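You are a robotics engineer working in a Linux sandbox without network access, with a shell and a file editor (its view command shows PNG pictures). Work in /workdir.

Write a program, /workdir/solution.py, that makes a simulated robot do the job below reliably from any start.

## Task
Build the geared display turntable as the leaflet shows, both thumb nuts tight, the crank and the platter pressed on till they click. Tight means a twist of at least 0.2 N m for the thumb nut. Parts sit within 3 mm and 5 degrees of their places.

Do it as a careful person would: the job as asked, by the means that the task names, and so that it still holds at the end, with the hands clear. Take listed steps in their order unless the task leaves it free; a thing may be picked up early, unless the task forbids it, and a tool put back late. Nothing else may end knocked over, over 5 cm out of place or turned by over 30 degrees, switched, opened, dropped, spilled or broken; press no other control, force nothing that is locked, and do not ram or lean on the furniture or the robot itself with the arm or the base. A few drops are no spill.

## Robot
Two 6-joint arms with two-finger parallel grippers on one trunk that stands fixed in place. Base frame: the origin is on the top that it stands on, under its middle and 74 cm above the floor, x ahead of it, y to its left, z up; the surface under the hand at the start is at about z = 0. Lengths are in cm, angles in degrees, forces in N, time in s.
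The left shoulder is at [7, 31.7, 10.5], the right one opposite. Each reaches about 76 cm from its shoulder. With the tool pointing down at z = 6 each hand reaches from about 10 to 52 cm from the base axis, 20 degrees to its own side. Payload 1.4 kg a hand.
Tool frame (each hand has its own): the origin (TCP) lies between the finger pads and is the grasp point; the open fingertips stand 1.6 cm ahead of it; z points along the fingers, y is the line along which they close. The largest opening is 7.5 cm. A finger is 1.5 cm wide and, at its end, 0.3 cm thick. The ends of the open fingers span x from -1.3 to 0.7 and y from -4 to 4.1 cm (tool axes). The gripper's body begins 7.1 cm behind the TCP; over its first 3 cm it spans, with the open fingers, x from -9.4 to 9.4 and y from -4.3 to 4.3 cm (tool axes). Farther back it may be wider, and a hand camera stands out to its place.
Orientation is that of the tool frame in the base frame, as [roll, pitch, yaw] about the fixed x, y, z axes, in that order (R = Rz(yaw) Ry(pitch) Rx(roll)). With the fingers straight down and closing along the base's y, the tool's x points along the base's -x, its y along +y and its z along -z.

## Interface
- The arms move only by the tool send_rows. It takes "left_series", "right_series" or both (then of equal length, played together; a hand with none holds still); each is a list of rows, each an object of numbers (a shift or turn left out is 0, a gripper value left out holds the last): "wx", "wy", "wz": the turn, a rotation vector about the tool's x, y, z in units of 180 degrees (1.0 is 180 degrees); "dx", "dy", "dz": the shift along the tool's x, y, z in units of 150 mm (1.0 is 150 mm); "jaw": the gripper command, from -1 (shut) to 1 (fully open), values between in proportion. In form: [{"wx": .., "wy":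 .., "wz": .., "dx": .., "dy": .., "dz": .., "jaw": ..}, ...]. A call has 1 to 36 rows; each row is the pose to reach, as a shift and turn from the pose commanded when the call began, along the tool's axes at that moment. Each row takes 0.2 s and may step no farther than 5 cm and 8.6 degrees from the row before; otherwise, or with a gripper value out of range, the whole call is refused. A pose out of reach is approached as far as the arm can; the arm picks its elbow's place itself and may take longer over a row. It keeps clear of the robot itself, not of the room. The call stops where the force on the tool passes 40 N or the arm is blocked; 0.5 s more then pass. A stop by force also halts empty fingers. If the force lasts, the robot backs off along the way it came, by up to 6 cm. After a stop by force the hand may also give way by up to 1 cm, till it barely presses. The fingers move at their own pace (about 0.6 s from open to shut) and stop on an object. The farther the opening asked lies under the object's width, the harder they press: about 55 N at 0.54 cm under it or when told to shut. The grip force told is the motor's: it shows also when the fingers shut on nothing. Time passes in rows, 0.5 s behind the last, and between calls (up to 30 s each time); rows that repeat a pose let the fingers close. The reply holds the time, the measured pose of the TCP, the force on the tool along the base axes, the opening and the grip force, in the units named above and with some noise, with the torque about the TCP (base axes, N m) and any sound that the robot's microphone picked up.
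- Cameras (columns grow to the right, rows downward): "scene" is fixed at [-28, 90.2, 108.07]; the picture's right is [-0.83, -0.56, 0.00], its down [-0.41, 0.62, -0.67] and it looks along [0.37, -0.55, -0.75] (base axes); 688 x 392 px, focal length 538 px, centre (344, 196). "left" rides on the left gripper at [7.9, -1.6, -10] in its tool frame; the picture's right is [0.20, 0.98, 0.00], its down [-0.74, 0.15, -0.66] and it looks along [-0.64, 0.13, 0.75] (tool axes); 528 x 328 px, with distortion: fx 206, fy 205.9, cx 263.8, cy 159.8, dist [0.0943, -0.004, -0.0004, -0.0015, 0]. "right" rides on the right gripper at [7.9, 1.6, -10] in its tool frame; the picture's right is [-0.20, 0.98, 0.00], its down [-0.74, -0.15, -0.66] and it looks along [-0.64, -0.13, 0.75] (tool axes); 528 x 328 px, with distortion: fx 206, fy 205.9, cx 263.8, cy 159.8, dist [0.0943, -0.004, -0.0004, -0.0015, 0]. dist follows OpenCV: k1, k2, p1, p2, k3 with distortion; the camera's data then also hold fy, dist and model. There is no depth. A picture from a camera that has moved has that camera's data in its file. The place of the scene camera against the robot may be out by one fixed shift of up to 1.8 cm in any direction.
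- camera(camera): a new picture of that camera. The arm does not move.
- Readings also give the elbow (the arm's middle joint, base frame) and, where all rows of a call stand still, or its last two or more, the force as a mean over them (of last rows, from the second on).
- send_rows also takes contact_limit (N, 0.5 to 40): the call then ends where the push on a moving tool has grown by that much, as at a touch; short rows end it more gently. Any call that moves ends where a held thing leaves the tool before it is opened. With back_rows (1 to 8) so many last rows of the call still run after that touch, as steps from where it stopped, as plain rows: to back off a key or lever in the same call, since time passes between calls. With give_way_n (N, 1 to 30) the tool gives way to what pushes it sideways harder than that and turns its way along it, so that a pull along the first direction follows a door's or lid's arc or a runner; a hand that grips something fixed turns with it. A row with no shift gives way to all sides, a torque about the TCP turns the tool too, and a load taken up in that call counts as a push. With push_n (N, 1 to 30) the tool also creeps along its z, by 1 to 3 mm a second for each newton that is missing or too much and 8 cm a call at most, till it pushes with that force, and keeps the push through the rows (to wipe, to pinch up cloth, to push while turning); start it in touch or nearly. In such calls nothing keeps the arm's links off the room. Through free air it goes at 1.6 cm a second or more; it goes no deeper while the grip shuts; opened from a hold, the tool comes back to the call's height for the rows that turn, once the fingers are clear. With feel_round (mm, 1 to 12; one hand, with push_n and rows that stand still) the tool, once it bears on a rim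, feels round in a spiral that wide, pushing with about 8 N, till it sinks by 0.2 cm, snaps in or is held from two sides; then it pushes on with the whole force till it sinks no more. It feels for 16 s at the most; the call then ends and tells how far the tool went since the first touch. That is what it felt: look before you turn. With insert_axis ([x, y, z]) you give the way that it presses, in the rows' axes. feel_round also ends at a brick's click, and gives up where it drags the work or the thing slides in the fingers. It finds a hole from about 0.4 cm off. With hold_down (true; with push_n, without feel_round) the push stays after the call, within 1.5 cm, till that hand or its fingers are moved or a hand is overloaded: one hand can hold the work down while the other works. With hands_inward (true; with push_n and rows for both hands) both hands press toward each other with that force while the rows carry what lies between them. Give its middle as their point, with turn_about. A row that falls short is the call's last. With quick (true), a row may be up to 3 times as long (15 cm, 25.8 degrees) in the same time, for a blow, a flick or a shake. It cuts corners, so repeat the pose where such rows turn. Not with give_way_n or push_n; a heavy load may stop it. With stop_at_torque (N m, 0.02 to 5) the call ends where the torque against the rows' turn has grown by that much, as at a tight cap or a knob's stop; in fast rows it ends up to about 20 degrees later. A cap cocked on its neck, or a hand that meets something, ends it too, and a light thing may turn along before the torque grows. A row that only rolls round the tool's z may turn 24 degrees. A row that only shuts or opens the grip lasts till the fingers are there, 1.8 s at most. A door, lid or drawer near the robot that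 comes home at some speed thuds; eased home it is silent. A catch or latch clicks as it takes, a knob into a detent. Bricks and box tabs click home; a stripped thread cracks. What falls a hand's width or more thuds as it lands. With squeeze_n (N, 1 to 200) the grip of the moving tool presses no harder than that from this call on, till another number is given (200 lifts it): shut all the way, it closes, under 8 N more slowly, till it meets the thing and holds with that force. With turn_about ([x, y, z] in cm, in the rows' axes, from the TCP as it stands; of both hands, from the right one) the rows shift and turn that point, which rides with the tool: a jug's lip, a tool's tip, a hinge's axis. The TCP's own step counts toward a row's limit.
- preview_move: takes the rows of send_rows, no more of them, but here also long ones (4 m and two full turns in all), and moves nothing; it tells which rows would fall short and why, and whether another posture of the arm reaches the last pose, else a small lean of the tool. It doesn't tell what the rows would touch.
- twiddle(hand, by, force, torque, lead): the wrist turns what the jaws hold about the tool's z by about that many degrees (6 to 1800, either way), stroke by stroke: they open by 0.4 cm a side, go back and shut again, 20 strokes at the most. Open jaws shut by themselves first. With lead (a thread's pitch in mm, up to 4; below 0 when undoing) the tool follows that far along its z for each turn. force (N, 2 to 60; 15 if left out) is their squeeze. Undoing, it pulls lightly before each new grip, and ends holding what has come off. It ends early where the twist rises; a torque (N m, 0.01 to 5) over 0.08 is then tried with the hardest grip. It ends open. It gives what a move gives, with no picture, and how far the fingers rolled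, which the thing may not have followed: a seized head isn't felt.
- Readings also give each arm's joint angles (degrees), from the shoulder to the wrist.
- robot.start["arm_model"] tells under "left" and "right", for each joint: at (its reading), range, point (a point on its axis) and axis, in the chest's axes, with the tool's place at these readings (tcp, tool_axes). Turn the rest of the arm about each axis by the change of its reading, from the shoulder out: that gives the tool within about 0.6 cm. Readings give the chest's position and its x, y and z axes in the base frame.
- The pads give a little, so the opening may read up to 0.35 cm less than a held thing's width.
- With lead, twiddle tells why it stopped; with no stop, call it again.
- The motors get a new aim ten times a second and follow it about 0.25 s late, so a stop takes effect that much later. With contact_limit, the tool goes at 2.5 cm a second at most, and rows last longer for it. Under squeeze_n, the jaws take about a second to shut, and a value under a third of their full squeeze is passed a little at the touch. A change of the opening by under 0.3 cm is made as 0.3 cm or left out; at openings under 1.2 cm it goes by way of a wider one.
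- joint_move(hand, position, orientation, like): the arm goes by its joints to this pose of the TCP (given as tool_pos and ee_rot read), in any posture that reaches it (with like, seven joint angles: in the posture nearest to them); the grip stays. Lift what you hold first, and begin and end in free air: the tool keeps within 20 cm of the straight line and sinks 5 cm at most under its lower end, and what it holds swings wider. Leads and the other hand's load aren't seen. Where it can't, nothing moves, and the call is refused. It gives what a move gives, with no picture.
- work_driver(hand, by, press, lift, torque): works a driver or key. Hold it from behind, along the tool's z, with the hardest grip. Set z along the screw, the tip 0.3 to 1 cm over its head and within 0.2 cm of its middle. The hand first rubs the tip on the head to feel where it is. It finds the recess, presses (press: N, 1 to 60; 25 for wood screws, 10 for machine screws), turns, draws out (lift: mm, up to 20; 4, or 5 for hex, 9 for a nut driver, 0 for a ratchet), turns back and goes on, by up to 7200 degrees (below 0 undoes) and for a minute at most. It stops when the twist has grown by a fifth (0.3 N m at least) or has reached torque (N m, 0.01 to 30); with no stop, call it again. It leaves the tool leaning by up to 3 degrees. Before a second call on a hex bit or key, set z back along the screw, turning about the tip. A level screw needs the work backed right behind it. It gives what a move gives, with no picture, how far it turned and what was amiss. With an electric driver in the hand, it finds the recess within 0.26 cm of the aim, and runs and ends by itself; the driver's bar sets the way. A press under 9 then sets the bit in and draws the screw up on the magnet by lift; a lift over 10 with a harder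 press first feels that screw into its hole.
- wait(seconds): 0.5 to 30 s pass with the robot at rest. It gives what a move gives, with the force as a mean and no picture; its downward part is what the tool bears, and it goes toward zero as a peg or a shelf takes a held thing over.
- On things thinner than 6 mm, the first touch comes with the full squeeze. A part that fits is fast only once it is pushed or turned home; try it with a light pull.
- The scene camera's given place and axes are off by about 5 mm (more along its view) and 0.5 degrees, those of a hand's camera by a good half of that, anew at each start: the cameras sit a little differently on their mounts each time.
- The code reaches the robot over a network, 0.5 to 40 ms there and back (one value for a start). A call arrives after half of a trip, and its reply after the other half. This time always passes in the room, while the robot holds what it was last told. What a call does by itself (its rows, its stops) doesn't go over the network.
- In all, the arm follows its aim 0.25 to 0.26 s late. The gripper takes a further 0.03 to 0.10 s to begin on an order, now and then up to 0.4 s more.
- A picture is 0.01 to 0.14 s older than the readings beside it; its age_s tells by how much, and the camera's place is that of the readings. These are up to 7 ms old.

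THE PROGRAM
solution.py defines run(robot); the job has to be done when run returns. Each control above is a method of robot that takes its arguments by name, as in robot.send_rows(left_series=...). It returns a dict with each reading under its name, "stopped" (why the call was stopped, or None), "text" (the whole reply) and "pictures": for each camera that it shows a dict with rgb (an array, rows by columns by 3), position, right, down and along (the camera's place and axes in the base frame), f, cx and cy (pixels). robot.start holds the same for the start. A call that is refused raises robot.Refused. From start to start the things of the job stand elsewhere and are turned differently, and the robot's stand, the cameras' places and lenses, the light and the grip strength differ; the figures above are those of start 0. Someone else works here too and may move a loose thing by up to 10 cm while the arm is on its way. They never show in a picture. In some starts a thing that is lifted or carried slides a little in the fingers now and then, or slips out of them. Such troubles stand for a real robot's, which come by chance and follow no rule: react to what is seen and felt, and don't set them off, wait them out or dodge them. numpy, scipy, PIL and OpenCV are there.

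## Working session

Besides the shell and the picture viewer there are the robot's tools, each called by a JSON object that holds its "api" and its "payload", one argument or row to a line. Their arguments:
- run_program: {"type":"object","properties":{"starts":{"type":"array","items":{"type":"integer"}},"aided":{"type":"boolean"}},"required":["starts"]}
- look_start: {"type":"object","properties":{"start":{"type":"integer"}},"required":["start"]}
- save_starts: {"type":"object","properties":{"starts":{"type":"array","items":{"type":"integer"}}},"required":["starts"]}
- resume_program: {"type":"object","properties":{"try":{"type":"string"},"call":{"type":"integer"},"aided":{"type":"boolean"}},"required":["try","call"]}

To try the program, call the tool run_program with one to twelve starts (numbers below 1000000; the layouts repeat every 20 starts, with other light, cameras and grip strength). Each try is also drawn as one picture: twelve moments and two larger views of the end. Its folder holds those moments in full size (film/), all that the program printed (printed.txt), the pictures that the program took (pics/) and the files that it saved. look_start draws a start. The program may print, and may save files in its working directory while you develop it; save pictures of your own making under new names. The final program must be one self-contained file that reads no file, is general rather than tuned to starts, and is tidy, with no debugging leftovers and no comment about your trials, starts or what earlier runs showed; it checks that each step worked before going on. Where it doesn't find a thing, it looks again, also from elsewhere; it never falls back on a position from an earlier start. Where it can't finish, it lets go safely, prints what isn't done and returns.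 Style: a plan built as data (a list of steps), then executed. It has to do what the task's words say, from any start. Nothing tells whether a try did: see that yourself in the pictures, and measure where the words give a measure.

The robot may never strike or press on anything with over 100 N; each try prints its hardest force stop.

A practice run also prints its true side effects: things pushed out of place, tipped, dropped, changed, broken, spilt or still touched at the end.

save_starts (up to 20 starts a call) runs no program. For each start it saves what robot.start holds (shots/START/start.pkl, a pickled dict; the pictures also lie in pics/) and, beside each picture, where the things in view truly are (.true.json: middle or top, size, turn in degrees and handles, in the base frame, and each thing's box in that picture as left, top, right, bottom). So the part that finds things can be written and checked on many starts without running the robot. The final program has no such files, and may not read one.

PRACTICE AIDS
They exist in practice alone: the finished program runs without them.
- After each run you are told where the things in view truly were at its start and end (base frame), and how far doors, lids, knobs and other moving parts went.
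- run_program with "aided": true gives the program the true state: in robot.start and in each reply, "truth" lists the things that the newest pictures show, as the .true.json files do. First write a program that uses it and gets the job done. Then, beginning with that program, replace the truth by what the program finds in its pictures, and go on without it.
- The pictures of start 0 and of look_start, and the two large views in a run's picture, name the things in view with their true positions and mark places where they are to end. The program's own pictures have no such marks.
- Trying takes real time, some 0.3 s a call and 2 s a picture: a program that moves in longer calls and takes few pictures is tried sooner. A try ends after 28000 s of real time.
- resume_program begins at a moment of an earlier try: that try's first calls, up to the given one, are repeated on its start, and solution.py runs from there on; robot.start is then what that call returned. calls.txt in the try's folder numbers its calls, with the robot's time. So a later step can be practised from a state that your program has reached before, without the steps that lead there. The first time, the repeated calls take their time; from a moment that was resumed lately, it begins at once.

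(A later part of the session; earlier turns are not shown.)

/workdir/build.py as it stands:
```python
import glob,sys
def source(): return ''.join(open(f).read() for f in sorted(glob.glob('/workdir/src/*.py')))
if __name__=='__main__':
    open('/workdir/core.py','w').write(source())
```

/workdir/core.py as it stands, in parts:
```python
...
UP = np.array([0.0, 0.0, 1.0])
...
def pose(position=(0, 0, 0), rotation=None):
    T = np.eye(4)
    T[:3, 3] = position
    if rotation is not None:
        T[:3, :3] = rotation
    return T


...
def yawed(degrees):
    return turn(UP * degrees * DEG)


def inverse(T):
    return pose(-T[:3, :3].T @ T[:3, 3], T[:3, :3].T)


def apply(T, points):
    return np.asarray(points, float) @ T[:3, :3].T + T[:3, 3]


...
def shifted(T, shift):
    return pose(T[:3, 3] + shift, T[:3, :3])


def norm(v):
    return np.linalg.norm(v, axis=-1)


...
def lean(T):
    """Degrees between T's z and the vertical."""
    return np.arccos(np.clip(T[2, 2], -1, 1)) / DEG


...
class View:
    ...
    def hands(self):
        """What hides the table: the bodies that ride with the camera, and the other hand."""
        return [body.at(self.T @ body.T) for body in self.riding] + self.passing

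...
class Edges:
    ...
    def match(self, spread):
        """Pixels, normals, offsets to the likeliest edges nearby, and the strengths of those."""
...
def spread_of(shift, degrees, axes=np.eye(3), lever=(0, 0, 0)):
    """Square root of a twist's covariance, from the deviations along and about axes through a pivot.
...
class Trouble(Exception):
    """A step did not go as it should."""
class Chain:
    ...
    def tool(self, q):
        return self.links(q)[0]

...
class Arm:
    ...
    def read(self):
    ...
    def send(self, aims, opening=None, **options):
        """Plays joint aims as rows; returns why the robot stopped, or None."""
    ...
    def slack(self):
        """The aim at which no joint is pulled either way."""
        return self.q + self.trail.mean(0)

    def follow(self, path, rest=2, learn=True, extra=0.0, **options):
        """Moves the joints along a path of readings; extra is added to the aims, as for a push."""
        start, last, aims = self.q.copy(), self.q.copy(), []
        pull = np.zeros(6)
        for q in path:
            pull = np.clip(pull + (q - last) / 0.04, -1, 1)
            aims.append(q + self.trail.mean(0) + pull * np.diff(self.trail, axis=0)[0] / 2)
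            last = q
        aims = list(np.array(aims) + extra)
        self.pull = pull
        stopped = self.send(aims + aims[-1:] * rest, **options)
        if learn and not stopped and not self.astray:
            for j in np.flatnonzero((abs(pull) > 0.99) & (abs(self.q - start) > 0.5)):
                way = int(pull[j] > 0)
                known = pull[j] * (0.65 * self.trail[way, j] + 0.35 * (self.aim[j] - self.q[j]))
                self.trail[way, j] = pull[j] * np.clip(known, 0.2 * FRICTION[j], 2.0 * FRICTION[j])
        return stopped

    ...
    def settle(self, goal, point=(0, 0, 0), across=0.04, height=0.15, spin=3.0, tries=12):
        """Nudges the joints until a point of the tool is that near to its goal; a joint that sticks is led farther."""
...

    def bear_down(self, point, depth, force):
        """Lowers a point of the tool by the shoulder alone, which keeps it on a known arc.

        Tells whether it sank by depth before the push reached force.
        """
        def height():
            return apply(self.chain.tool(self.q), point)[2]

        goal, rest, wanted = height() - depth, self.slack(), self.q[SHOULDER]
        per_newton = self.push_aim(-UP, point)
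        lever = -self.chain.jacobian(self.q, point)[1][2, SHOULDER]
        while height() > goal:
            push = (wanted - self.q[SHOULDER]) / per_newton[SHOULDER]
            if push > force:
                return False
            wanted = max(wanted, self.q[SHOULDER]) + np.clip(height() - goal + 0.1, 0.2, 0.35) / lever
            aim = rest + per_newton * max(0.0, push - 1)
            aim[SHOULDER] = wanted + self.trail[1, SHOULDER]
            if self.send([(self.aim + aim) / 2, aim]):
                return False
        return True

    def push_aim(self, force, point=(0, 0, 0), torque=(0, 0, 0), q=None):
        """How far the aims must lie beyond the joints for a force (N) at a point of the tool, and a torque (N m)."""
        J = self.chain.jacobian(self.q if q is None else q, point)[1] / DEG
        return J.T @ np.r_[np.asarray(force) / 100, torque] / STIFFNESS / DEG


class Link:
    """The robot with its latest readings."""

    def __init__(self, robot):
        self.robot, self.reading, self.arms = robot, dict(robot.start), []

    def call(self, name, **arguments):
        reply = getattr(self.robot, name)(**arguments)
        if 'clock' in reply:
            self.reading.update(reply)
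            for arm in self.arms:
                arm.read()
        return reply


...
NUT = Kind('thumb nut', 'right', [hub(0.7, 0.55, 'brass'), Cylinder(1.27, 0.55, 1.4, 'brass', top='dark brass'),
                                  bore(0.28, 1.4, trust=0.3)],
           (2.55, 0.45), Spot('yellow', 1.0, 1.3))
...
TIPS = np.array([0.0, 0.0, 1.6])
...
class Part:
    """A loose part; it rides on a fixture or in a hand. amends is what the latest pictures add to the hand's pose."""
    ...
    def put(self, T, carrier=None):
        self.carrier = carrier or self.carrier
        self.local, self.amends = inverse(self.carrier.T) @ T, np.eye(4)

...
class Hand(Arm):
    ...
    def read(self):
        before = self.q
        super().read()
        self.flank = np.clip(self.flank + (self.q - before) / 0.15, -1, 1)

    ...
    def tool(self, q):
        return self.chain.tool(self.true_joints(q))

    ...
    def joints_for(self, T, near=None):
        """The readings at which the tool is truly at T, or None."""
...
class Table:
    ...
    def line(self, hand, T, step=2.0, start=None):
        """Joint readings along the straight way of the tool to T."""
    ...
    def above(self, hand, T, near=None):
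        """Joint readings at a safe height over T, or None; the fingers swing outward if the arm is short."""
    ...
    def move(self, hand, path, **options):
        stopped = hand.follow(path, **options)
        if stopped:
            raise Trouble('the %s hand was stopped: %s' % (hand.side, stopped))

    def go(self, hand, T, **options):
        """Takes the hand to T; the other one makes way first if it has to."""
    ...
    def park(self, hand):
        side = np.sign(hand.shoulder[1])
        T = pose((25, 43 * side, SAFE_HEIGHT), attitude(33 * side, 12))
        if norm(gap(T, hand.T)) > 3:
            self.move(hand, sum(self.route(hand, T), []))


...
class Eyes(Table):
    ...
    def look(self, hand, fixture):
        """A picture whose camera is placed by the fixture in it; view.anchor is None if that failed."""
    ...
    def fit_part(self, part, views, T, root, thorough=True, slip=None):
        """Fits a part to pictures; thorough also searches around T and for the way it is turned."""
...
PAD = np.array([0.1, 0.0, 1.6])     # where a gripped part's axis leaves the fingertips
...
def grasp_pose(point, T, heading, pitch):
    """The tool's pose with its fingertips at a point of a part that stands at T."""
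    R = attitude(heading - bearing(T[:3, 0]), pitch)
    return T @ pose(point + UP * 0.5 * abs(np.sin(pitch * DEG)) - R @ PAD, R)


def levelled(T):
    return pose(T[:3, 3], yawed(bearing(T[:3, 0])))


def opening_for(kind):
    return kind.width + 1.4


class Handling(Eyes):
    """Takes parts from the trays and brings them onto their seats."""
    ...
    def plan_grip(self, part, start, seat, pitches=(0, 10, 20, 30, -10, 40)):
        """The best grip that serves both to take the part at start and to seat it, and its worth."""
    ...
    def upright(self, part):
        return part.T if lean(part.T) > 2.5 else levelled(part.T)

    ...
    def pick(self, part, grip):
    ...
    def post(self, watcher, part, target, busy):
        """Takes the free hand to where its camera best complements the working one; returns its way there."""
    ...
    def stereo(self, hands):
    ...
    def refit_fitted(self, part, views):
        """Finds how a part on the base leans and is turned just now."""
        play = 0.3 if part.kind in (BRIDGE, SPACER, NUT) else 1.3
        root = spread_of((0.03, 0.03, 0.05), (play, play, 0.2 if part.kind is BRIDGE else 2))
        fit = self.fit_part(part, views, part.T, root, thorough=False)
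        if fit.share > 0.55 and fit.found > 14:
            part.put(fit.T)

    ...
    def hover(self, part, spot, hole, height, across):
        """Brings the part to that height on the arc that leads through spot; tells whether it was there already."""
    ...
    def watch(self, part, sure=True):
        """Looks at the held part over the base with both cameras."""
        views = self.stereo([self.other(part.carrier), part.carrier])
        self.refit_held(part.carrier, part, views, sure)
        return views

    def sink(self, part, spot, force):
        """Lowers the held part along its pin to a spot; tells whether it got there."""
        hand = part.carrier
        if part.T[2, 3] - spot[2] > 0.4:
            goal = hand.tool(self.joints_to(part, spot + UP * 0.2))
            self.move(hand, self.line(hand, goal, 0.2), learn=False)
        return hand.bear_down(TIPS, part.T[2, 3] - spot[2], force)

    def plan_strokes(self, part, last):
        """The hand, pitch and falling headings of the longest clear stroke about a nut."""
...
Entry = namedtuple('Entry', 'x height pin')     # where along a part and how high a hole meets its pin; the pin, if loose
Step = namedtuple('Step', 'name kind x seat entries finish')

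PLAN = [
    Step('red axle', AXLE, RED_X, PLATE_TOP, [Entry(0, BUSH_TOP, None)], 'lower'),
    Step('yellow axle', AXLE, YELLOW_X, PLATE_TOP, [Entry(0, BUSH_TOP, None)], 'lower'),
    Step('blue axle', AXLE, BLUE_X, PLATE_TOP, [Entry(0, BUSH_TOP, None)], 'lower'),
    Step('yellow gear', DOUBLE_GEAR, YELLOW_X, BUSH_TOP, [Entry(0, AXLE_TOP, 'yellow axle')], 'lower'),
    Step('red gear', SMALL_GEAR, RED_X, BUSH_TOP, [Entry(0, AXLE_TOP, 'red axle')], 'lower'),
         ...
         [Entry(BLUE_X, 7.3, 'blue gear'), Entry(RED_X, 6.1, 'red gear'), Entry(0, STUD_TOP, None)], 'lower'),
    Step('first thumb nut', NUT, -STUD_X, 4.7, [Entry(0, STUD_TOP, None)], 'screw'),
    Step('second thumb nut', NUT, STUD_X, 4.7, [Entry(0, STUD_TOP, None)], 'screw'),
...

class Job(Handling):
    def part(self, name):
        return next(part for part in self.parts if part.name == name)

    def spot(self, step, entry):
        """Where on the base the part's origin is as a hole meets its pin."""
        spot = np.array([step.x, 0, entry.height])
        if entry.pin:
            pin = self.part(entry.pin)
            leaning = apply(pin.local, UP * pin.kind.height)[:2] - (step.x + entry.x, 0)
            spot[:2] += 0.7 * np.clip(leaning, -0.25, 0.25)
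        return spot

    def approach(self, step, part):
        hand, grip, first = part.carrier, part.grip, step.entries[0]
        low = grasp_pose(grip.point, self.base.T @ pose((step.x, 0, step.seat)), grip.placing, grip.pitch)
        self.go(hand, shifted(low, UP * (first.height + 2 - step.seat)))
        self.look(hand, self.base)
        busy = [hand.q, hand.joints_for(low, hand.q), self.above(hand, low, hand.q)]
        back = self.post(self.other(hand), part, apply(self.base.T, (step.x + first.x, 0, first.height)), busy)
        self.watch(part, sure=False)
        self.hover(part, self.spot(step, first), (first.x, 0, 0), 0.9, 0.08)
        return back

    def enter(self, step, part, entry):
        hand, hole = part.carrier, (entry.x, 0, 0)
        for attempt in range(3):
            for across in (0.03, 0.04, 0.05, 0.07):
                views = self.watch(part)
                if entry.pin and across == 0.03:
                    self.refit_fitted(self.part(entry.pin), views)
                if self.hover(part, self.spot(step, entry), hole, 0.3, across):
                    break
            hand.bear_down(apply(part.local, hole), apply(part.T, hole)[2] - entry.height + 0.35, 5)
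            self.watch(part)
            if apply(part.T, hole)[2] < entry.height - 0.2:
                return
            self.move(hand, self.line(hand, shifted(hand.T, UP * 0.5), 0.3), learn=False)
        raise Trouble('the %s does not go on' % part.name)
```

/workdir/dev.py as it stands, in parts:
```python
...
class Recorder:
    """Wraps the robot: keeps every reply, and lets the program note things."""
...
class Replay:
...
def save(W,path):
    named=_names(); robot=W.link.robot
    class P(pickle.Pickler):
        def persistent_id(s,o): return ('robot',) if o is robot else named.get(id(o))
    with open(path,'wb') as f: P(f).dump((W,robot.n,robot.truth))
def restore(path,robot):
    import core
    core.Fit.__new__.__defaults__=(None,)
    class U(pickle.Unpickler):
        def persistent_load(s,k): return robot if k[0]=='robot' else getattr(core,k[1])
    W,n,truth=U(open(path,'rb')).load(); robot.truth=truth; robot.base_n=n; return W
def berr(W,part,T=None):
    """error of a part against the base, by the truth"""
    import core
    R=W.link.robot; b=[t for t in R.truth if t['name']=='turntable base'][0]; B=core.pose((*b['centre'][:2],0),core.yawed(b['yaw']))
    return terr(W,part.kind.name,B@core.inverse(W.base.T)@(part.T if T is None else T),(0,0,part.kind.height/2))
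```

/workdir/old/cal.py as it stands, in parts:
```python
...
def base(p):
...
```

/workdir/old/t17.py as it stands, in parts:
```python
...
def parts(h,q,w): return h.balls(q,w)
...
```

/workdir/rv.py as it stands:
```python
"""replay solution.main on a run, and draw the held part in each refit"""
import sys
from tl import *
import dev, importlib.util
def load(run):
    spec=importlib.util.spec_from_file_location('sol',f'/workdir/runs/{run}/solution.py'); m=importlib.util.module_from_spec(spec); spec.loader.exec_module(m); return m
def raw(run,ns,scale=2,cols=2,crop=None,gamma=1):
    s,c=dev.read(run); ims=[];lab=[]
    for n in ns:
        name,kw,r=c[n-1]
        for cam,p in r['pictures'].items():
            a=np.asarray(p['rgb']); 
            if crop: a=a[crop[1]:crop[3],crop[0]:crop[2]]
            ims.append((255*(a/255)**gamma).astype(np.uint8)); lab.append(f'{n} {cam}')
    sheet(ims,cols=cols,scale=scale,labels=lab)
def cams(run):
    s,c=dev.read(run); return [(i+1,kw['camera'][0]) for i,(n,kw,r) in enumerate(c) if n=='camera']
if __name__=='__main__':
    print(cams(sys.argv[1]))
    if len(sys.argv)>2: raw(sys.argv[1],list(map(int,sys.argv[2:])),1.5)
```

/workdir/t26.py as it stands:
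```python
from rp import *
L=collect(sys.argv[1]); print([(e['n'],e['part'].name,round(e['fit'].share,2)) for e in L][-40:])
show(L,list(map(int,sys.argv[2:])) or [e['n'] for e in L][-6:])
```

```bash
cd /workdir && python - <<'EOF'
import re
s=open('src/d_arm.py').read()
s=s.replace("        self.pull = pull\n","")
s=s.replace('''    """The robot with its latest readings."""

    def __init__(self, robot):
        self.robot, self.reading, self.arms = robot, dict(robot.start), []

    def call(self, name, **arguments):
        reply = getattr(self.robot, name)(**arguments)
''','''    """The robot with its latest readings, and the number of clicks that it has heard."""

    clicks = 0

    def __init__(self, robot):
        self.robot, self.reading, self.arms = robot, dict(robot.start), []

    def call(self, name, **arguments):
        reply = getattr(self.robot, name)(**arguments)
        self.clicks += 'click' in reply.get('text', '')
''')
open('src/d_arm.py','w').write(s)
s=open('src/j_plan.py').read()
s=s[:s.index('class Job(Handling)')]+'''class Job(Handling):
    """Carries out the steps of the plan."""

    def __init__(self, robot, plan):
        super().__init__(robot)
        self.parts = [Part(step.name, step.kind) for step in plan]

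    def part(self, name):
        return next(part for part in self.parts if part.name == name)

    def spot(self, step, entry):
        """Where on the base the part's origin is as a hole meets its pin."""
        spot = np.array([step.x, 0, entry.height])
        if entry.pin:
            pin = self.part(entry.pin)
            leaning = apply(pin.local, UP * pin.kind.height)[:2] - (step.x + entry.x, 0)
            spot[:2] += 0.7 * np.clip(leaning, -0.25, 0.25)
        return spot

    def fetch(self, step, part):
        worth, grip = self.plan_grip(part, self.upright(part), self.base.T @ pose((step.x, 0, step.seat)))
        if not np.isfinite(worth):
            raise Trouble('no grip serves for the %s' % part.name)
        self.park(self.other(grip.hand))
        self.pick(part, grip)

    def approach(self, step, part):
        """Brings the part over its place, with the free hand's camera on it; returns that hand's way back."""
        hand, grip, first = part.carrier, part.grip, step.entries[0]
        low = grasp_pose(grip.point, self.base.T @ pose((step.x, 0, step.seat)), grip.placing, grip.pitch)
        self.go(hand, shifted(low, UP * (first.height + 2 - step.seat)))
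        self.look(hand, self.base)
        busy = [hand.q, hand.joints_for(low, hand.q), self.above(hand, low, hand.q)]
        back = self.post(self.other(hand), part, apply(self.base.T, (step.x + first.x, 0, first.height)), busy)
        self.watch(part, sure=False)
        self.hover(part, self.spot(step, first), (first.x, 0, 0), 0.9, 0.08)
        return back

    def enter(self, step, part, entry):
        """Gets one of the part's holes onto its pin."""
        hand, hole = part.carrier, (entry.x, 0, 0)
        for attempt in range(3):
            for across in (0.03, 0.04, 0.05, 0.07):
                views = self.watch(part)
                if entry.pin and across == 0.03:
                    self.refit_fitted(self.part(entry.pin), views)
                if self.hover(part, self.spot(step, entry), hole, 0.3, across):
                    break
            hand.bear_down(apply(part.local, hole), apply(part.T, hole)[2] - entry.height + 0.35, 5)
            self.watch(part)
            if apply(part.T, hole)[2] < entry.height - 0.2:
                return
            self.move(hand, self.line(hand, shifted(hand.T, UP * 0.5), 0.3), learn=False)
        raise Trouble('the %s does not go on' % part.name)

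    def lower(self, step, part):
        """Lets the part down onto its seat; a gear that lands on its neighbour's teeth is turned a little."""
        hand, seat = part.carrier, np.array([step.x, 0, step.seat])
        for twist in (0, 5, -10, 15, -20):
            if twist and part.kind.wheels:
                self.move(hand, [hand.joints_for(spun(hand.T, part.T[:3, 3], twist), hand.q)], learn=False)
                hand.bear_down(TIPS, part.T[2, 3] - step.seat, 4)
            else:
                self.sink(part, seat + UP * 0.05, 5 + abs(twist) / 4)
            self.watch(part)
            if part.T[2, 3] < step.seat + 0.25:
                return
        raise Trouble('the %s does not go down' % part.name)

    def start_thread(self, step, part):
        part.carrier.bear_down(TIPS, 0.3, 3)
        self.watch(part)

    def press(self, step, part):
        """Presses the part down its shaft until it clicks."""
        hand, clicks = part.carrier, self.link.clicks
        hand.bear_down(apply(part.local, (0, 0, 0)), part.T[2, 3] - step.seat + 0.8, 33, lambda: self.link.clicks > clicks)
        hand.send([hand.slack()] * 3)
        self.watch(part, sure=False)
        if self.link.clicks == clicks:
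            raise Trouble('the %s did not click' % part.name)

    def let_go(self, step, part):
        """Leaves the part on the base and looks at how it and the gears stand."""
        hand, T = part.carrier, part.T
        hand.send([hand.slack()] * 2)
        hand.send([hand.aim] * 2, opening=opening_for(part.kind))
        part.put(T, self.base)
        self.move(hand, self.line(hand, shifted(hand.T, UP * 3), 0.7))
        views = self.stereo([self.other(hand), hand])
        fit = self.fit_part(part, views, part.T, spread_of((0.1, 0.1, 0.3), (2, 2, 0.5)))
        part.put(fit.T)
        part.fitted = True
        for other in self.parts:
            if other.fitted and other.kind.wheels and other is not part:
                self.refit_fitted(other, views)

    def screw(self, step, part):
        """Runs a nut down stroke by stroke, in a grip that slips before it strains the thread, and tightens it."""
        part.local = pose((step.x, 0, part.local[2, 3]))
        hand, pitch, headings = self.plan_strokes(part, part.grip.hand)

        def stroke():
            path = [None]
            for heading in headings:
                path.append(hand.joints_for(grasp_pose(NUT.grasp, levelled(part.T), heading, pitch), path[-1]))
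            return path[1:]

        self.park(self.other(hand))
        self.go(hand, shifted(hand.tool(stroke()[0]), UP * 1.5), opening=opening_for(NUT))
        self.look(hand, self.base)
        self.move(hand, self.line(hand, hand.tool(stroke()[0]), 0.5))
        seated = False
        for _ in range(int(10 * 360 / np.ptp(headings))):
            fit = self.fit_part(part, [self.look(hand, self.base)], part.T, spread_of((0.03, 0.03, 0.15), 0.3), False)
            if fit.share > 0.5:
                part.local[2, 3] = fit.T[2, 3]
            path = stroke()
            hand.settle(path[0], PAD, 0.12, 0.15)
            if seated and self.tighten(hand):
                break
            hand.send([hand.aim] * 6, opening=0, squeeze_n=22)
            self.move(hand, path[1:], learn=False, extra=np.array([hand.push_aim(-2 * UP, PAD, q=q) for q in path[1:]]))
            seated = hand['ft_torque'][2] > 0.13 or part.local[2, 3] < step.seat + 0.03
            hand.send([hand.slack()] * 3, opening=opening_for(NUT))
            self.move(hand, path[::-1])
        else:
            raise Trouble('the %s does not get tight' % part.name)
        self.move(hand, self.line(hand, shifted(hand.T, UP * 3), 0.7))
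        if part.local[2, 3] > step.seat + 0.25:
            raise Trouble('the %s is stuck above its seat' % part.name)

    def tighten(self, hand):
        """Twists the nut between the fingers with a bounded torque; tells whether it held against that."""
        hand.send([hand.aim] * 4, opening=0, squeeze_n=200)
        start, twists = hand.q, [0, 0]
        while len(twists) < 16 and min(twists[-2:]) < TIGHT and (len(twists) < 5 or max(twists) > TIGHT / 2):
            goal = hand.joints_for(spun(hand.T, apply(hand.T, PAD), -1.0), hand.q)
            self.move(hand, [goal], learn=False, rest=3, extra=hand.push_aim((0, 0, 0), PAD, (0, 0, -TIGHT - 0.05)))
            twists.append(hand['ft_torque'][2])
        hand.send([hand.slack()] * 3)
        hand.send([hand.aim] * 3, opening=opening_for(NUT))
        if min(twists[-2:]) < TIGHT:
            self.move(hand, [start])
        return min(twists[-2:]) >= TIGHT

    def carry_out(self, step):
        part = self.part(step.name)
        self.fetch(step, part)
        hand = part.carrier
        back = self.approach(step, part)
        for entry in step.entries:
            self.enter(step, part, entry)
        getattr(self, step.seating)(step, part)
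        self.let_go(step, part)
        if back:
            self.move(self.other(hand), back)
        if part.kind is NUT:
            self.screw(step, part)
'''
s=s.replace("'name kind x seat entries finish'","'name kind x seat entries seating'").replace("'screw')","'start_thread')")
s=s.replace("PLAN = [","TIGHT = 0.38    # N m as read, which leaves room for the wrist's friction above the 0.2 that is asked\n\nPLAN = [")
open('src/j_plan.py','w').write(s)
s=open('src/a_geom.py').read()
s=s.replace('''def norm(v):''','''def spun(T, centre, degrees):
    """T turned about the vertical through centre."""
    return pose(centre, yawed(degrees)) @ pose(-centre) @ T


def norm(v):''')
open('src/a_geom.py','w').write(s)
s=open('src/d_arm.py').read()
s=s.replace("def bear_down(self, point, depth, force):","def bear_down(self, point, depth, force, done=lambda: False):").replace("        while height() > goal:\n","        while height() > goal and not done():\n")
open('src/d_arm.py','w').write(s)
EOF
python build.py
cat >> dev.py <<'EOF'
def f(x): return np.round(x,2).tolist()
def trace(R,level=1):
    """prints what the program believes beside the truth"""
    import core
    rh=core.Handling.refit_held
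    def refit_held(s,hand,part,views,sure):
        T=rh(s,hand,part,views,sure); U=core.inverse(s.base.T)@T
        try: e=f(berr(s,part)[:3]@s.base.T[:3,:3])
        except Exception: e=None
        print('  held',R.n,len(views),f'{part.fit.share:.2f}/{part.fit.found:.0f}',f(U[:3,3]),f(core.lean(U)),'err',e,f(part.local[:3,3])); return T
    core.Handling.refit_held=refit_held
EOF
cat > solution.py <<'EOF'
import sys,time; sys.path.insert(0,'/workdir')
from core import *
import dev
from dev import f
FROM=('023_start27','D')
def main(R):
    W=dev.restore(f'/workdir/runs/{FROM[0]}/state{FROM[1]}.pkl',R); dev.trace(R)
    hand=W.hands['right']; hand.send([hand.aim],squeeze_n=200)
    W.move(hand, W.line(hand, shifted(hand.T, UP * 3), 0.7))
    call=Link.call
    def loud(s,name,**kw):
        r=call(s,name,**kw)
        if name=='send_rows':
            extra=[l for l in r['text'].split('\n') if not re.match('clock|left|right|chest',l)]
            if extra: print(R.n,extra)
            if LOUD: print('   ',R.n,f(W.parts[k].T[:3,3]),[r[h+'_force'] for h in W.hands if W.parts[k].carrier is W.hands[h]])
        return r
    Link.call=loud
    LOUD=False
    press=Job.press
    def pr(s,step,part):
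        nonlocal LOUD
        dev.save(W,f'stateP{k}.pkl'); print('P',R.n); LOUD=True
        try: press(s,step,part)
        except Trouble as t: print(t)
        LOUD=False
    Job.press=pr
    ti=Job.tighten
    def tighten(s,hand):
        n=R.n; ok=ti(s,hand); print('tighten',n,R.n,ok,[(t['centre'],t['yaw']) for t in R.truth if t['name']=='thumb nut']); return ok
    Job.tighten=tighten
    for k in range(10,13):
        print(PLAN[k].name,R.n)
        W.carry_out(PLAN[k]); print(W.parts[k].grip.hand.side,W.parts[k].grip[1:],f(W.parts[k].local[:3,3]))
        dev.save(W,f'state{k+1}.pkl'); print('saved',R.n)
    for h in W.hands.values(): W.park(h)
    return W
def run(robot): main(dev.Recorder(robot))
EOF
```

```text
(no output)
```

{"api": "resume_program", "payload": {
  "try": "023_start27",
  "call": 765,
  "aided": true
}}

```text
start 27: the program ran to its end; ended at 1985 s after 301 calls; force stops 0; side effects: none; picture: runs/025_start27/film.png
truly, at the start (base frame, cm): turntable base middle [25.0, 1.6, 2.8], turned 40.0 degrees; axle middle [21.3, 30.8, 3.0], turned -92.0 degrees; axle middle [21.1, 26.8, 3.0], turned -92.0 degrees; axle middle [21.0, 22.8, 3.0], turned -92.0 degrees; small gear middle [31.6, 36.6, 2.4], turned -92.0 degrees; double gear middle [31.4, 29.9, 1.4], turned -92.0 degrees; tall gear middle [31.2, 22.4, 3.0], turned -92.0 degrees; spacer middle [25.2, 36.9, 1.8], turned -56.0 degrees; spacer middle [25.9, 26.6, 1.8], turned -92.0 degrees; bridge middle [22.3, -22.5, 1.7], turned -90.0 degrees; thumb nut middle [28.1, -14.0, 1.2], turned -90.0 degrees; thumb nut middle [29.5, -19.5, 1.2], turned 37.0 degrees; hand crank middle [35.0, -15.5, 1.9], turned -90.0 degrees; platter middle [31.7, -29.7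, 2.3], turned -68.0 degrees; gear tray middle [27.4, 29.6, 1.0], turned -92.0 degrees; platter tray middle [29.5, -22.5, 0.7], turned -90.0 degrees
truly, at the end (base frame, cm): turntable base middle [25.0, 1.6, 2.8], turned 39.0 degrees; small gear middle [21.5, -1.2, 4.1], turned -177.0 degrees; double gear middle [24.5, 1.3, 3.1], turned -147.0 degrees; tall gear middle [27.7, 3.8, 4.7], turned -126.0 degrees; spacer middle [31.8, 7.2, 2.8], turned -129.0 degrees; spacer middle [18.2, -3.9, 2.8], turned -152.0 degrees; bridge middle [25.0, 1.6, 4.3], turned 39.0 degrees; thumb nut middle [31.7, 7.2, 5.3], turned 101.0 degrees; thumb nut middle [18.2, -4.0, 5.3], turned 24.0 degrees; hand crank middle [21.5, -1.2, 6.7], turned -72.0 degrees; platter middle [27.7, 3.8, 8.2], turned 79.0 degrees; gear tray middle [27.4, 29.6, 1.0], turned -92.0 degrees; platter tray middle [29.5, -22.5, 0.7], turned -90.0 degrees
] 3.64 err [-0.31, -0.13, -0.13] [0.17, 0.03, 2.13]
  held 196 2 0.42/78 [-4.32, 0.04, 6.19] 2.94 err [-0.24, -0.14, -0.14] [0.08, 0.01, 2.17]
  held 202 2 0.47/88 [-4.41, -0.02, 6.23] 2.93 err [-0.27, -0.11, -0.2] [-0.0, 0.01, 2.2]
  held 211 2 0.44/79 [-4.46, -0.06, 5.73] 3.41 err [-0.19, -0.14, -0.3] [-0.13, -0.03, 2.21]
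P 211
    212 [20.85, -1.68, 5.73] [[0.0, -1.7, -0.2]]
    213 [20.85, -1.68, 5.73] [[-0.2, 0.1, -0.2]]
    214 [20.88, -1.68, 5.8] [[1.5, 0.9, -0.5]]
  held 216 2 0.46/81 [-4.47, -0.07, 5.73] 2.61 err [-0.18, -0.14, -0.29] [-0.13, -0.02, 2.25]
the crank did not click
right (array([0. , 0. , 0.3]), 0, np.float64(41.15289100319074), np.float64(62.4708586763849)) [-4.46, -0.09, 5.28]
saved 222
platter 222
  held 248 2 0.63/131 [3.38, -0.3, 9.19] 0.95 err [-0.04, -0.06, -0.11] [0.3, -0.0, 3.4]
  held 252 2 0.67/137 [3.43, 0.06, 8.05] 1.23 err [-0.01, -0.03, -0.05] [0.3, -0.0, 3.4]
  held 257 2 0.65/132 [3.46, 0.06, 7.63] 0.34 err [-0.01, -0.11, -0.07] [0.3, -0.0, 3.4]
  held 263 2 0.66/132 [3.49, 0.06, 7.63] 0.39 err [-0.06, -0.04, -0.07] [0.3, -0.01, 3.39]
  held 266 2 0.63/128 [3.48, 0.05, 7.62] 0.52 err [-0.06, -0.05, -0.08] [0.29, -0.01, 3.4]
  held 271 2 0.65/131 [3.43, -0.0, 6.96] 0.97 err [-0.08, -0.1, -0.04] [0.29, -0.01, 3.4]
P 271
    272 [27.0, 3.17, 6.7] [[-0.4, -2.2, -0.8]]
    273 [26.99, 3.16, 6.47] [[-1.8, -3.6, -0.7]]
    274 [27.04, 3.21, 6.41] [[-0.4, -1.3, 1.7]]
    275 [27.04, 3.22, 6.36] [[-1.6, -2.4, 3.6]]
    276 [27.05, 3.25, 6.34] [[-1.6, -3.0, 4.9]]
    277 [27.0, 3.24, 6.29] [[-1.3, -2.6, 5.6]]
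    278 [27.0, 3.26, 6.25] [[-2.6, -2.8, 8.2]]
    279 [26.97, 3.27, 6.23] [[-1.0, -2.5, 11.1]]
    280 [26.99, 3.31, 6.21] [[0.4, 1.9, 13.0]]
    281 [26.96, 3.29, 6.18] [[0.0, -0.1, 14.4]]
    282 [26.94, 3.27, 6.12] [[-1.5, -2.1, 15.5]]
    283 [26.93, 3.26, 6.09] [[-1.5, -1.6, 18.6]]
    284 [26.92, 3.25, 6.02] [[-0.6, -0.3, 19.4]]
285 ['heard: snap']
    285 [26.89, 3.29, 5.94] [[-0.9, -0.7, 21.4]]
    286 [26.89, 3.29, 5.92] [[-1.9, -1.5, 21.5]]
    287 [26.85, 3.25, 5.82] [[-0.3, -0.5, 23.1]]
    288 [26.83, 3.22, 5.73] [[-0.8, 1.1, 25.4]]
    289 [26.81, 3.2, 5.66] [[0.3, 1.9, 27.0]]
    290 [26.8, 3.16, 5.44] [[0.3, 2.0, 28.1]]
    291 [27.08, 3.29, 6.3] [[0.1, 0.0, 0.9]]
  held 293 2 0.67/135 [3.6, 0.04, 6.34] 2.15 err [-0.01, -0.07, -0.06] [0.28, -0.02, 3.38]
the platter did not click
right (array([0. , 0. , 1.8]), 0, np.float64(-1.4601309622330494), np.float64(147.6544771520251)) [3.46, -0.05, 6.46]
saved 299
```

```bash
cd /workdir && head -40 runs/025_start27/printed.txt; python rv.py 025_start27
```

```text
second thumb nut 2
  held 21 2 0.81/81 [8.98, 0.2, 8.06] 0.65 err [0.03, 0.12, 0.06] [0.12, -0.01, 1.88]
  held 25 2 0.78/78 [8.76, -0.03, 6.18] 0.59 err [0.09, 0.07, -0.02] [0.13, -0.01, 1.87]
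  held 37 2 0.77/79 [8.84, 0.1, 5.98] 0.43 err [0.04, 0.04, -0.02] [0.13, -0.0, 1.87]
  held 43 2 0.76/79 [8.82, 0.16, 6.02] 0.67 err [0.02, 0.09, 0.02] [0.14, -0.0, 1.86]
  held 46 2 0.76/79 [8.86, 0.03, 6.02] 0.36 err [0.04, 0.11, 0.02] [0.15, -0.0, 1.86]
  held 50 2 0.75/75 [8.77, 0.03, 5.29] 0.86 err [0.04, 0.04, -0.0] [0.15, -0.01, 1.85]
  held 56 2 0.64/66 [8.77, 0.01, 5.16] 1.05 err [-0.03, 0.09, -0.04] [0.17, 0.0, 1.87]
tighten 157 163 True [([29.5, -19.6, 1.2], 38.0), ([29.6, -19.5, 2.5], 38.0), ([18.3, -3.8, 8.3], 51.0), ([28.1, -14.0, 1.2], -90.0), ([28.3, -13.9, 2.6], -90.0), ([31.8, 7.5, 8.7], -176.0), ([31.7, 7.2, 5.3], 101.0), ([18.2, -3.9, 5.3], 24.0)]
right (array([0.  , 0.  , 0.45]), 0, np.float64(36.23450984765343), np.float64(-49.64976040308169)) [8.8, 0.0, 4.72]
saved 164
crank 164
  held 180 2 0.62/104 [-4.47, -0.01, 7.99] 1.94 err [-0.03, -0.06, 0.07] [0.04, -0.01, 1.86]
  held 183 2 0.56/88 [-4.38, 0.06, 7.11] 2.24 err [-0.01, -0.07, -0.02] [0.03, -0.01, 1.88]
  held 189 2 0.44/73 [-4.74, 0.09, 6.09] 3.64 err [-0.31, -0.13, -0.13] [0.17, 0.03, 2.13]
  held 196 2 0.42/78 [-4.32, 0.04, 6.19] 2.94 err [-0.24, -0.14, -0.14] [0.08, 0.01, 2.17]
  held 202 2 0.47/88 [-4.41, -0.02, 6.23] 2.93 err [-0.27, -0.11, -0.2] [-0.0, 0.01, 2.2]
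  held 211 2 0.44/79 [-4.46, -0.06, 5.73] 3.41 err [-0.19, -0.14, -0.3] [-0.13, -0.03, 2.21]
P 211
    212 [20.85, -1.68, 5.73] [[0.0, -1.7, -0.2]]
    213 [20.85, -1.68, 5.73] [[-0.2, 0.1, -0.2]]
    214 [20.88, -1.68, 5.8] [[1.5, 0.9, -0.5]]
  held 216 2 0.46/81 [-4.47, -0.07, 5.73] 2.61 err [-0.18, -0.14, -0.29] [-0.13, -0.02, 2.25]
the crank did not click
right (array([0. , 0. , 0.3]), 0, np.float64(41.15289100319074), np.float64(62.4708586763849)) [-4.46, -0.09, 5.28]
saved 222
platter 222
  held 248 2 0.63/131 [3.38, -0.3, 9.19] 0.95 err [-0.04, -0.06, -0.11] [0.3, -0.0, 3.4]
  held 252 2 0.67/137 [3.43, 0.06, 8.05] 1.23 err [-0.01, -0.03, -0.05] [0.3, -0.0, 3.4]
  held 257 2 0.65/132 [3.46, 0.06, 7.63] 0.34 err [-0.01, -0.11, -0.07] [0.3, -0.0, 3.4]
  held 263 2 0.66/132 [3.49, 0.06, 7.63] 0.39 err [-0.06, -0.04, -0.07] [0.3, -0.01, 3.39]
  held 266 2 0.63/128 [3.48, 0.05, 7.62] 0.52 err [-0.06, -0.05, -0.08] [0.29, -0.01, 3.4]
  held 271 2 0.65/131 [3.43, -0.0, 6.96] 0.97 err [-0.08, -0.1, -0.04] [0.29, -0.01, 3.4]
P 271
    272 [27.0, 3.17, 6.7] [[-0.4, -2.2, -0.8]]
    273 [26.99, 3.16, 6.47] [[-1.8, -3.6, -0.7]]
    274 [27.04, 3.21, 6.41] [[-0.4, -1.3, 1.7]]
    275 [27.04, 3.22, 6.36] [[-1.6, -2.4, 3.6]]
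    276 [27.05, 3.25, 6.34] [[-1.6, -3.0, 4.9]]
    277 [27.0, 3.24, 6.29] [[-1.3, -2.6, 5.6]]
[(4, 'r'), (6, 'r'), (8, 'r'), (18, 'r'), (20, 'l'), (21, 'r'), (24, 'l'), (25, 'r'), (36, 'l'), (37, 'r'), (42, 'l'), (43, 'r'), (45, 'l'), (46, 'r'), (49, 'l'), (50, 'r'), (55, 'l'), (56, 'r'), (60, 'l'), (61, 'r'), (65, 'r'), (67, 'r'), (73, 'r'), (79, 'r'), (87, 'r'), (92, 'r'), (97, 'r'), (103, 'r'), (110, 'r'), (116, 'r'), (124, 'r'), (132, 'r'), (138, 'r'), (144, 'r'), (152, 'r'), (157, 'r'), (166, 'r'), (168, 'r'), (170, 'r'), (177, 'r'), (179, 'l'), (180, 'r'), (182, 'l'), (183, 'r'), (188, 'l'), (189, 'r'), (195, 'l'), (196, 'r'), (201, 'l'), (202, 'r'), (210, 'l'), (211, 'r'), (215, 'l'), (216, 'r'), (220, 'l'), (221, 'r'), (226, 'r'), (228, 'r'), (230, 'r'), (245, 'r'), (247, 'l'), (248, 'r'), (251, 'l'), (252, 'r'), (256, 'l'), (257, 'r'), (262, 'l'), (263, 'r'), (265, 'l'), (266, 'r'), (270, 'l'), (271, 'r'), (292, 'l'), (293, 'r'), (297, 'l'), (298, 'r')]
```

View /workdir/runs/025_start27/film.png

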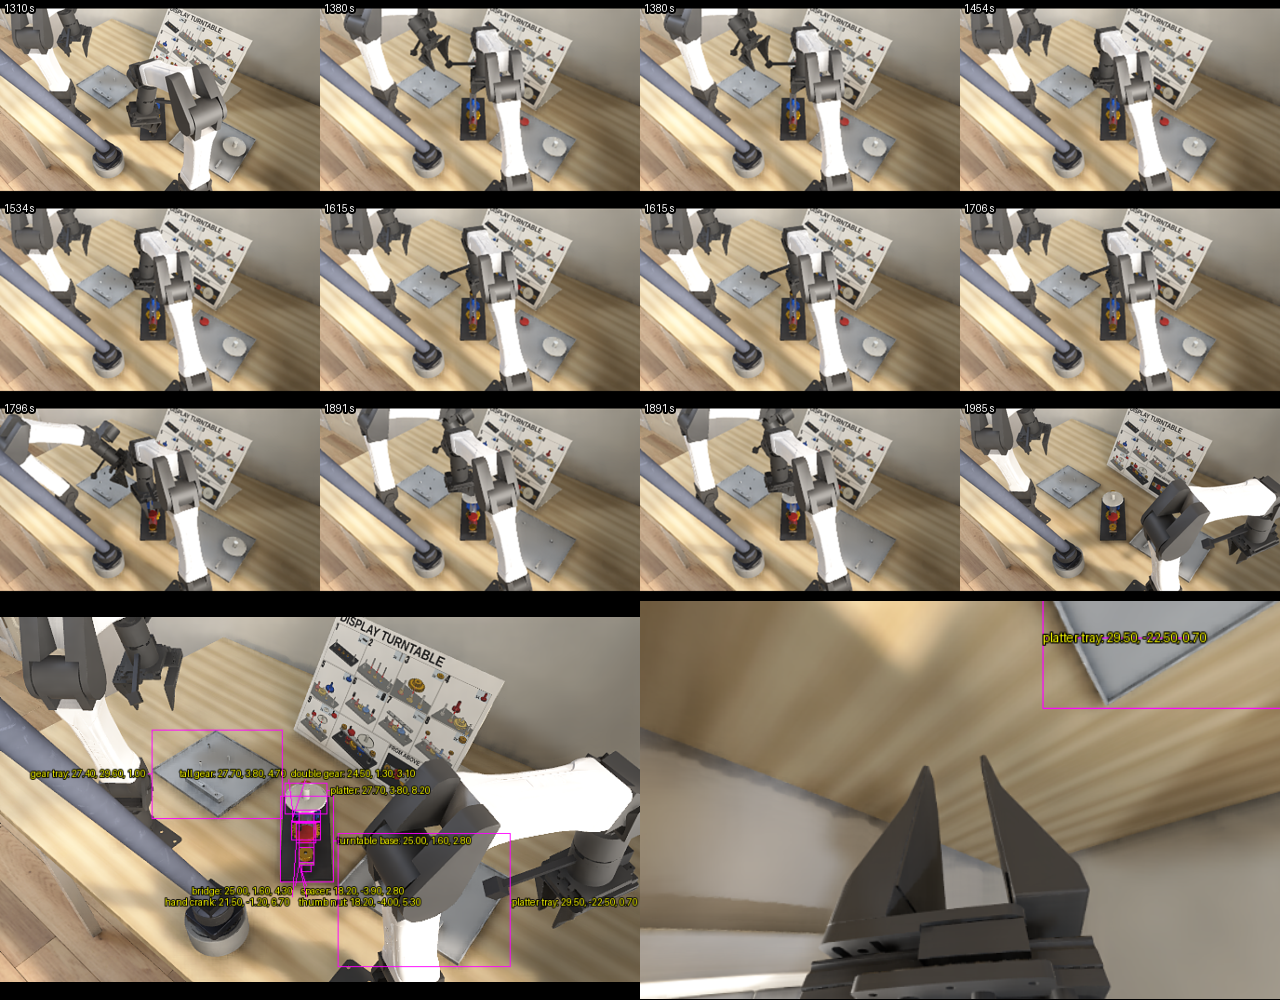

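```bash
cd /workdir && python - <<'EOF'
import dev,numpy as np
s,c=dev.read('025_start27')
for n in (211,212,213,214,285):
    name,kw,r=c[n-1]
    print(n,name,{k:(len(v) if isinstance(v,list) else v) for k,v in kw.items()},r.get('stopped'),[k for k in r if not k.startswith(('left','right','chest'))],r.get('heard'), 'click' in r['text'])
print(c[211][2]['text'][-700:])
for n in range(164,299):
    name,kw,r=c[n-1]
    for t in r.get('truth') or []:
        if t['name'] in('hand crank',) and name=='camera': print(n,t['centre'],t['tilt'],t['yaw'],t.get('foot_top_z'),t.get('size'))
print([t for t in c[297][2]['truth'] if t['name']=='platter'])
EOF
python t26.py 025_start27 180 183 189 211
```

```text
211 camera {'camera': 'right'} None ['stopped', 'text', 'taken', 'truth', 'pictures'] None False
212 send_rows {'right_series': 2} None ['stopped', 'text', 'clock', 'truth', 'pictures'] None False
213 send_rows {'right_series': 2} None ['stopped', 'text', 'clock', 'truth', 'pictures'] None False
214 send_rows {'right_series': 3} None ['stopped', 'text', 'clock', 'truth', 'pictures'] None False
285 send_rows {'right_series': 2} None ['stopped', 'text', 'clock', 'heard', 'truth', 'pictures'] snap False
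[29.34, 18.57, 8.38]
left_ee_rot: [-176.3, 50.3, 118.9]
left_force: [0.0, 0.3, 0.9]
left_ft_torque: [0.0, 0.04, 0.04]
left_grip_width: 7.49
left_grasp_force: 0.0
left_joint angles: [6.4, -24.2, 0.0, 141.5, 31.0, 48.4, -44.2]
left_elbow: [-2.69, 31.0, 34.6]
right_tool_pos: [20.43, 0.31, 7.56]
right_ee_rot: [179.6, -6.6, -118.5]
right_force: [0.0, -1.7, -0.2]
right_ft_torque: [0.01, -0.02, 0.0]
right_grip_width: 3.43
right_grasp_force: 50.6
right_joint angles: [63.9, 30.9, 0.0, 77.9, 77.7, 89.4, 2.4]
right_elbow: [12.79, -16.0, 33.18]
right joints allow a turn about the tool's z of: [120.0, 0.0]
chest position: [0.01, -0.01, 10.5]
chest axes: [[1.0, 0.0, 0.0], [0.0, 1.0, 0.0], [0.0, 0.0, 1.0]]
166 [35.0, -15.5, 1.9] 0 -90.0 [0.5, 3.3] [3.6, 3.6, 2.8]
168 [35.0, -15.5, 1.9] 0 -90.0 [0.5, 3.3] [3.6, 3.6, 2.8]
170 [35.0, -15.5, 1.9] 0 -90.0 [0.5, 3.3] [3.6, 3.6, 2.8]
177 [21.5, -1.2, 9.4] 0 -69.0 [8.0, 10.8] [3.6, 3.6, 2.8]
179 [21.5, -1.2, 9.3] 0 -69.0 [7.9, 10.8] [3.6, 3.6, 2.8]
180 [21.5, -1.2, 9.3] 0 -69.0 [7.9, 10.7] [3.6, 3.6, 2.8]
182 [21.5, -1.1, 8.5] 0 -69.0 [7.1, 9.9] [3.6, 3.6, 2.8]
183 [21.5, -1.1, 8.5] 0 -69.0 [7.1, 9.9] [3.6, 3.6, 2.8]
188 [21.4, -1.1, 7.6] 2 -69.0 [6.1, 9.1] [3.6, 3.6, 2.8]
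189 [21.4, -1.1, 7.6] 2 -69.0 [6.1, 9.1] [3.6, 3.6, 2.8]
195 [21.7, -0.9, 7.7] 4 -68.0 [6.2, 9.3] [3.6, 3.6, 2.8]
196 [21.7, -0.9, 7.7] 4 -68.0 [6.2, 9.3] [3.6, 3.6, 2.8]
201 [21.6, -1.0, 7.8] 6 -69.0 [6.2, 9.5] [3.6, 3.6, 2.8]
202 [21.7, -1.0, 7.8] 6 -69.0 [6.2, 9.5] [3.6, 3.6, 2.8]
210 [21.6, -1.1, 7.4] 10 -69.0 [5.6, 9.2] [3.6, 3.6, 2.8]
211 [21.6, -1.1, 7.4] 10 -69.0 [5.6, 9.2] [3.6, 3.6, 2.8]
215 [21.6, -1.1, 7.4] 10 -69.0 [5.6, 9.2] [3.6, 3.6, 2.8]
216 [21.6, -1.1, 7.4] 10 -69.0 [5.6, 9.2] [3.6, 3.6, 2.8]
220 [21.5, -1.2, 6.7] 0 -72.0 [5.3, 8.1] [3.6, 3.6, 2.8]
221 [21.5, -1.2, 6.7] 0 -72.0 [5.3, 8.1] [3.6, 3.6, 2.8]
226 [21.5, -1.2, 6.7] 0 -72.0 [5.3, 8.1] [3.6, 3.6, 2.8]
228 [21.5, -1.2, 6.7] 0 -72.0 [5.3, 8.1] [3.6, 3.6, 2.8]
230 [21.5, -1.2, 6.7] 0 -72.0 [5.3, 8.1] [3.6, 3.6, 2.8]
245 [21.5, -1.2, 6.7] 0 -72.0 [5.3, 8.1] [3.6, 3.6, 2.8]
247 [21.5, -1.2, 6.7] 0 -72.0 [5.3, 8.1] [3.6, 3.6, 2.8]
248 [21.5, -1.2, 6.7] 0 -72.0 [5.3, 8.1] [3.6, 3.6, 2.8]
251 [21.5, -1.2, 6.7] 0 -72.0 [5.3, 8.1] [3.6, 3.6, 2.8]
252 [21.5, -1.2, 6.7] 0 -72.0 [5.3, 8.1] [3.6, 3.6, 2.8]
256 [21.5, -1.2, 6.7] 0 -72.0 [5.3, 8.1] [3.6, 3.6, 2.8]
257 [21.5, -1.2, 6.7] 0 -72.0 [5.3, 8.1] [3.6, 3.6, 2.8]
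262 [21.5, -1.2, 6.7] 0 -72.0 [5.3, 8.1] [3.6, 3.6, 2.8]
263 [21.5, -1.2, 6.7] 0 -72.0 [5.3, 8.1] [3.6, 3.6, 2.8]
265 [21.5, -1.2, 6.7] 0 -72.0 [5.3, 8.1] [3.6, 3.6, 2.8]
266 [21.5, -1.2, 6.7] 0 -72.0 [5.3, 8.1] [3.6, 3.6, 2.8]
270 [21.5, -1.2, 6.7] 0 -72.0 [5.3, 8.1] [3.6, 3.6, 2.8]
271 [21.5, -1.2, 6.7] 0 -72.0 [5.3, 8.1] [3.6, 3.6, 2.8]
292 [21.5, -1.2, 6.7] 0 -72.0 [5.3, 8.1] [3.6, 3.6, 2.8]
293 [21.5, -1.2, 6.7] 0 -72.0 [5.3, 8.1] [3.6, 3.6, 2.8]
297 [21.5, -1.2, 6.7] 0 -72.0 [5.3, 8.1] [3.6, 3.6, 2.8]
298 [21.5, -1.2, 6.7] 0 -72.0 [5.3, 8.1] [3.6, 3.6, 2.8]
[{'name': 'platter', 'centre': [27.7, 3.8, 8.2], 'size': [8.0, 8.0, 3.6], 'yaw': 79.0, 'tilt': 0, 'foot_top_z': [6.4, 10.0]}]
[(132, 'second thumb nut', np.float64(0.72)), (138, 'second thumb nut', np.float64(0.73)), (144, 'second thumb nut', np.float64(0.74)), (152, 'second thumb nut', np.float64(0.73)), (157, 'second thumb nut', np.float64(0.73)), (166, 'crank', np.float64(0.79)), (168, 'crank', np.float64(0.81)), (170, 'crank', np.float64(0.73)), (180, 'crank', np.float64(0.62)), (183, 'crank', np.float64(0.57)), (183, 'crank', np.float64(0.56)), (183, 'red gear', np.float64(0.63)), (189, 'crank', np.float64(0.52)), (189, 'crank', np.float64(0.44)), (196, 'crank', np.float64(0.43)), (196, 'crank', np.float64(0.42)), (202, 'crank', np.float64(0.4)), (202, 'crank', np.float64(0.47)), (211, 'crank', np.float64(0.42)), (211, 'crank', np.float64(0.44)), (216, 'crank', np.float64(0.46)), (221, 'crank', np.float64(0.63)), (221, 'yellow gear', np.float64(0.47)), (221, 'red gear', np.float64(0.51)), (221, 'blue gear', np.float64(0.7)), (226, 'platter', np.float64(0.83)), (228, 'platter', np.float64(0.78)), (230, 'platter', np.float64(0.75)), (248, 'platter', np.float64(0.63)), (252, 'platter', np.float64(0.67)), (252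, 'blue gear', np.float64(0.73)), (257, 'platter', np.float64(0.65)), (263, 'platter', np.float64(0.66)), (266, 'platter', np.float64(0.63)), (271, 'platter', np.float64(0.65)), (293, 'platter', np.float64(0.67)), (298, 'platter', np.float64(0.63)), (298, 'yellow gear', np.float64(0.66)), (298, 'red gear', np.float64(0.61)), (298, 'blue gear', np.float64(0.81))]
```

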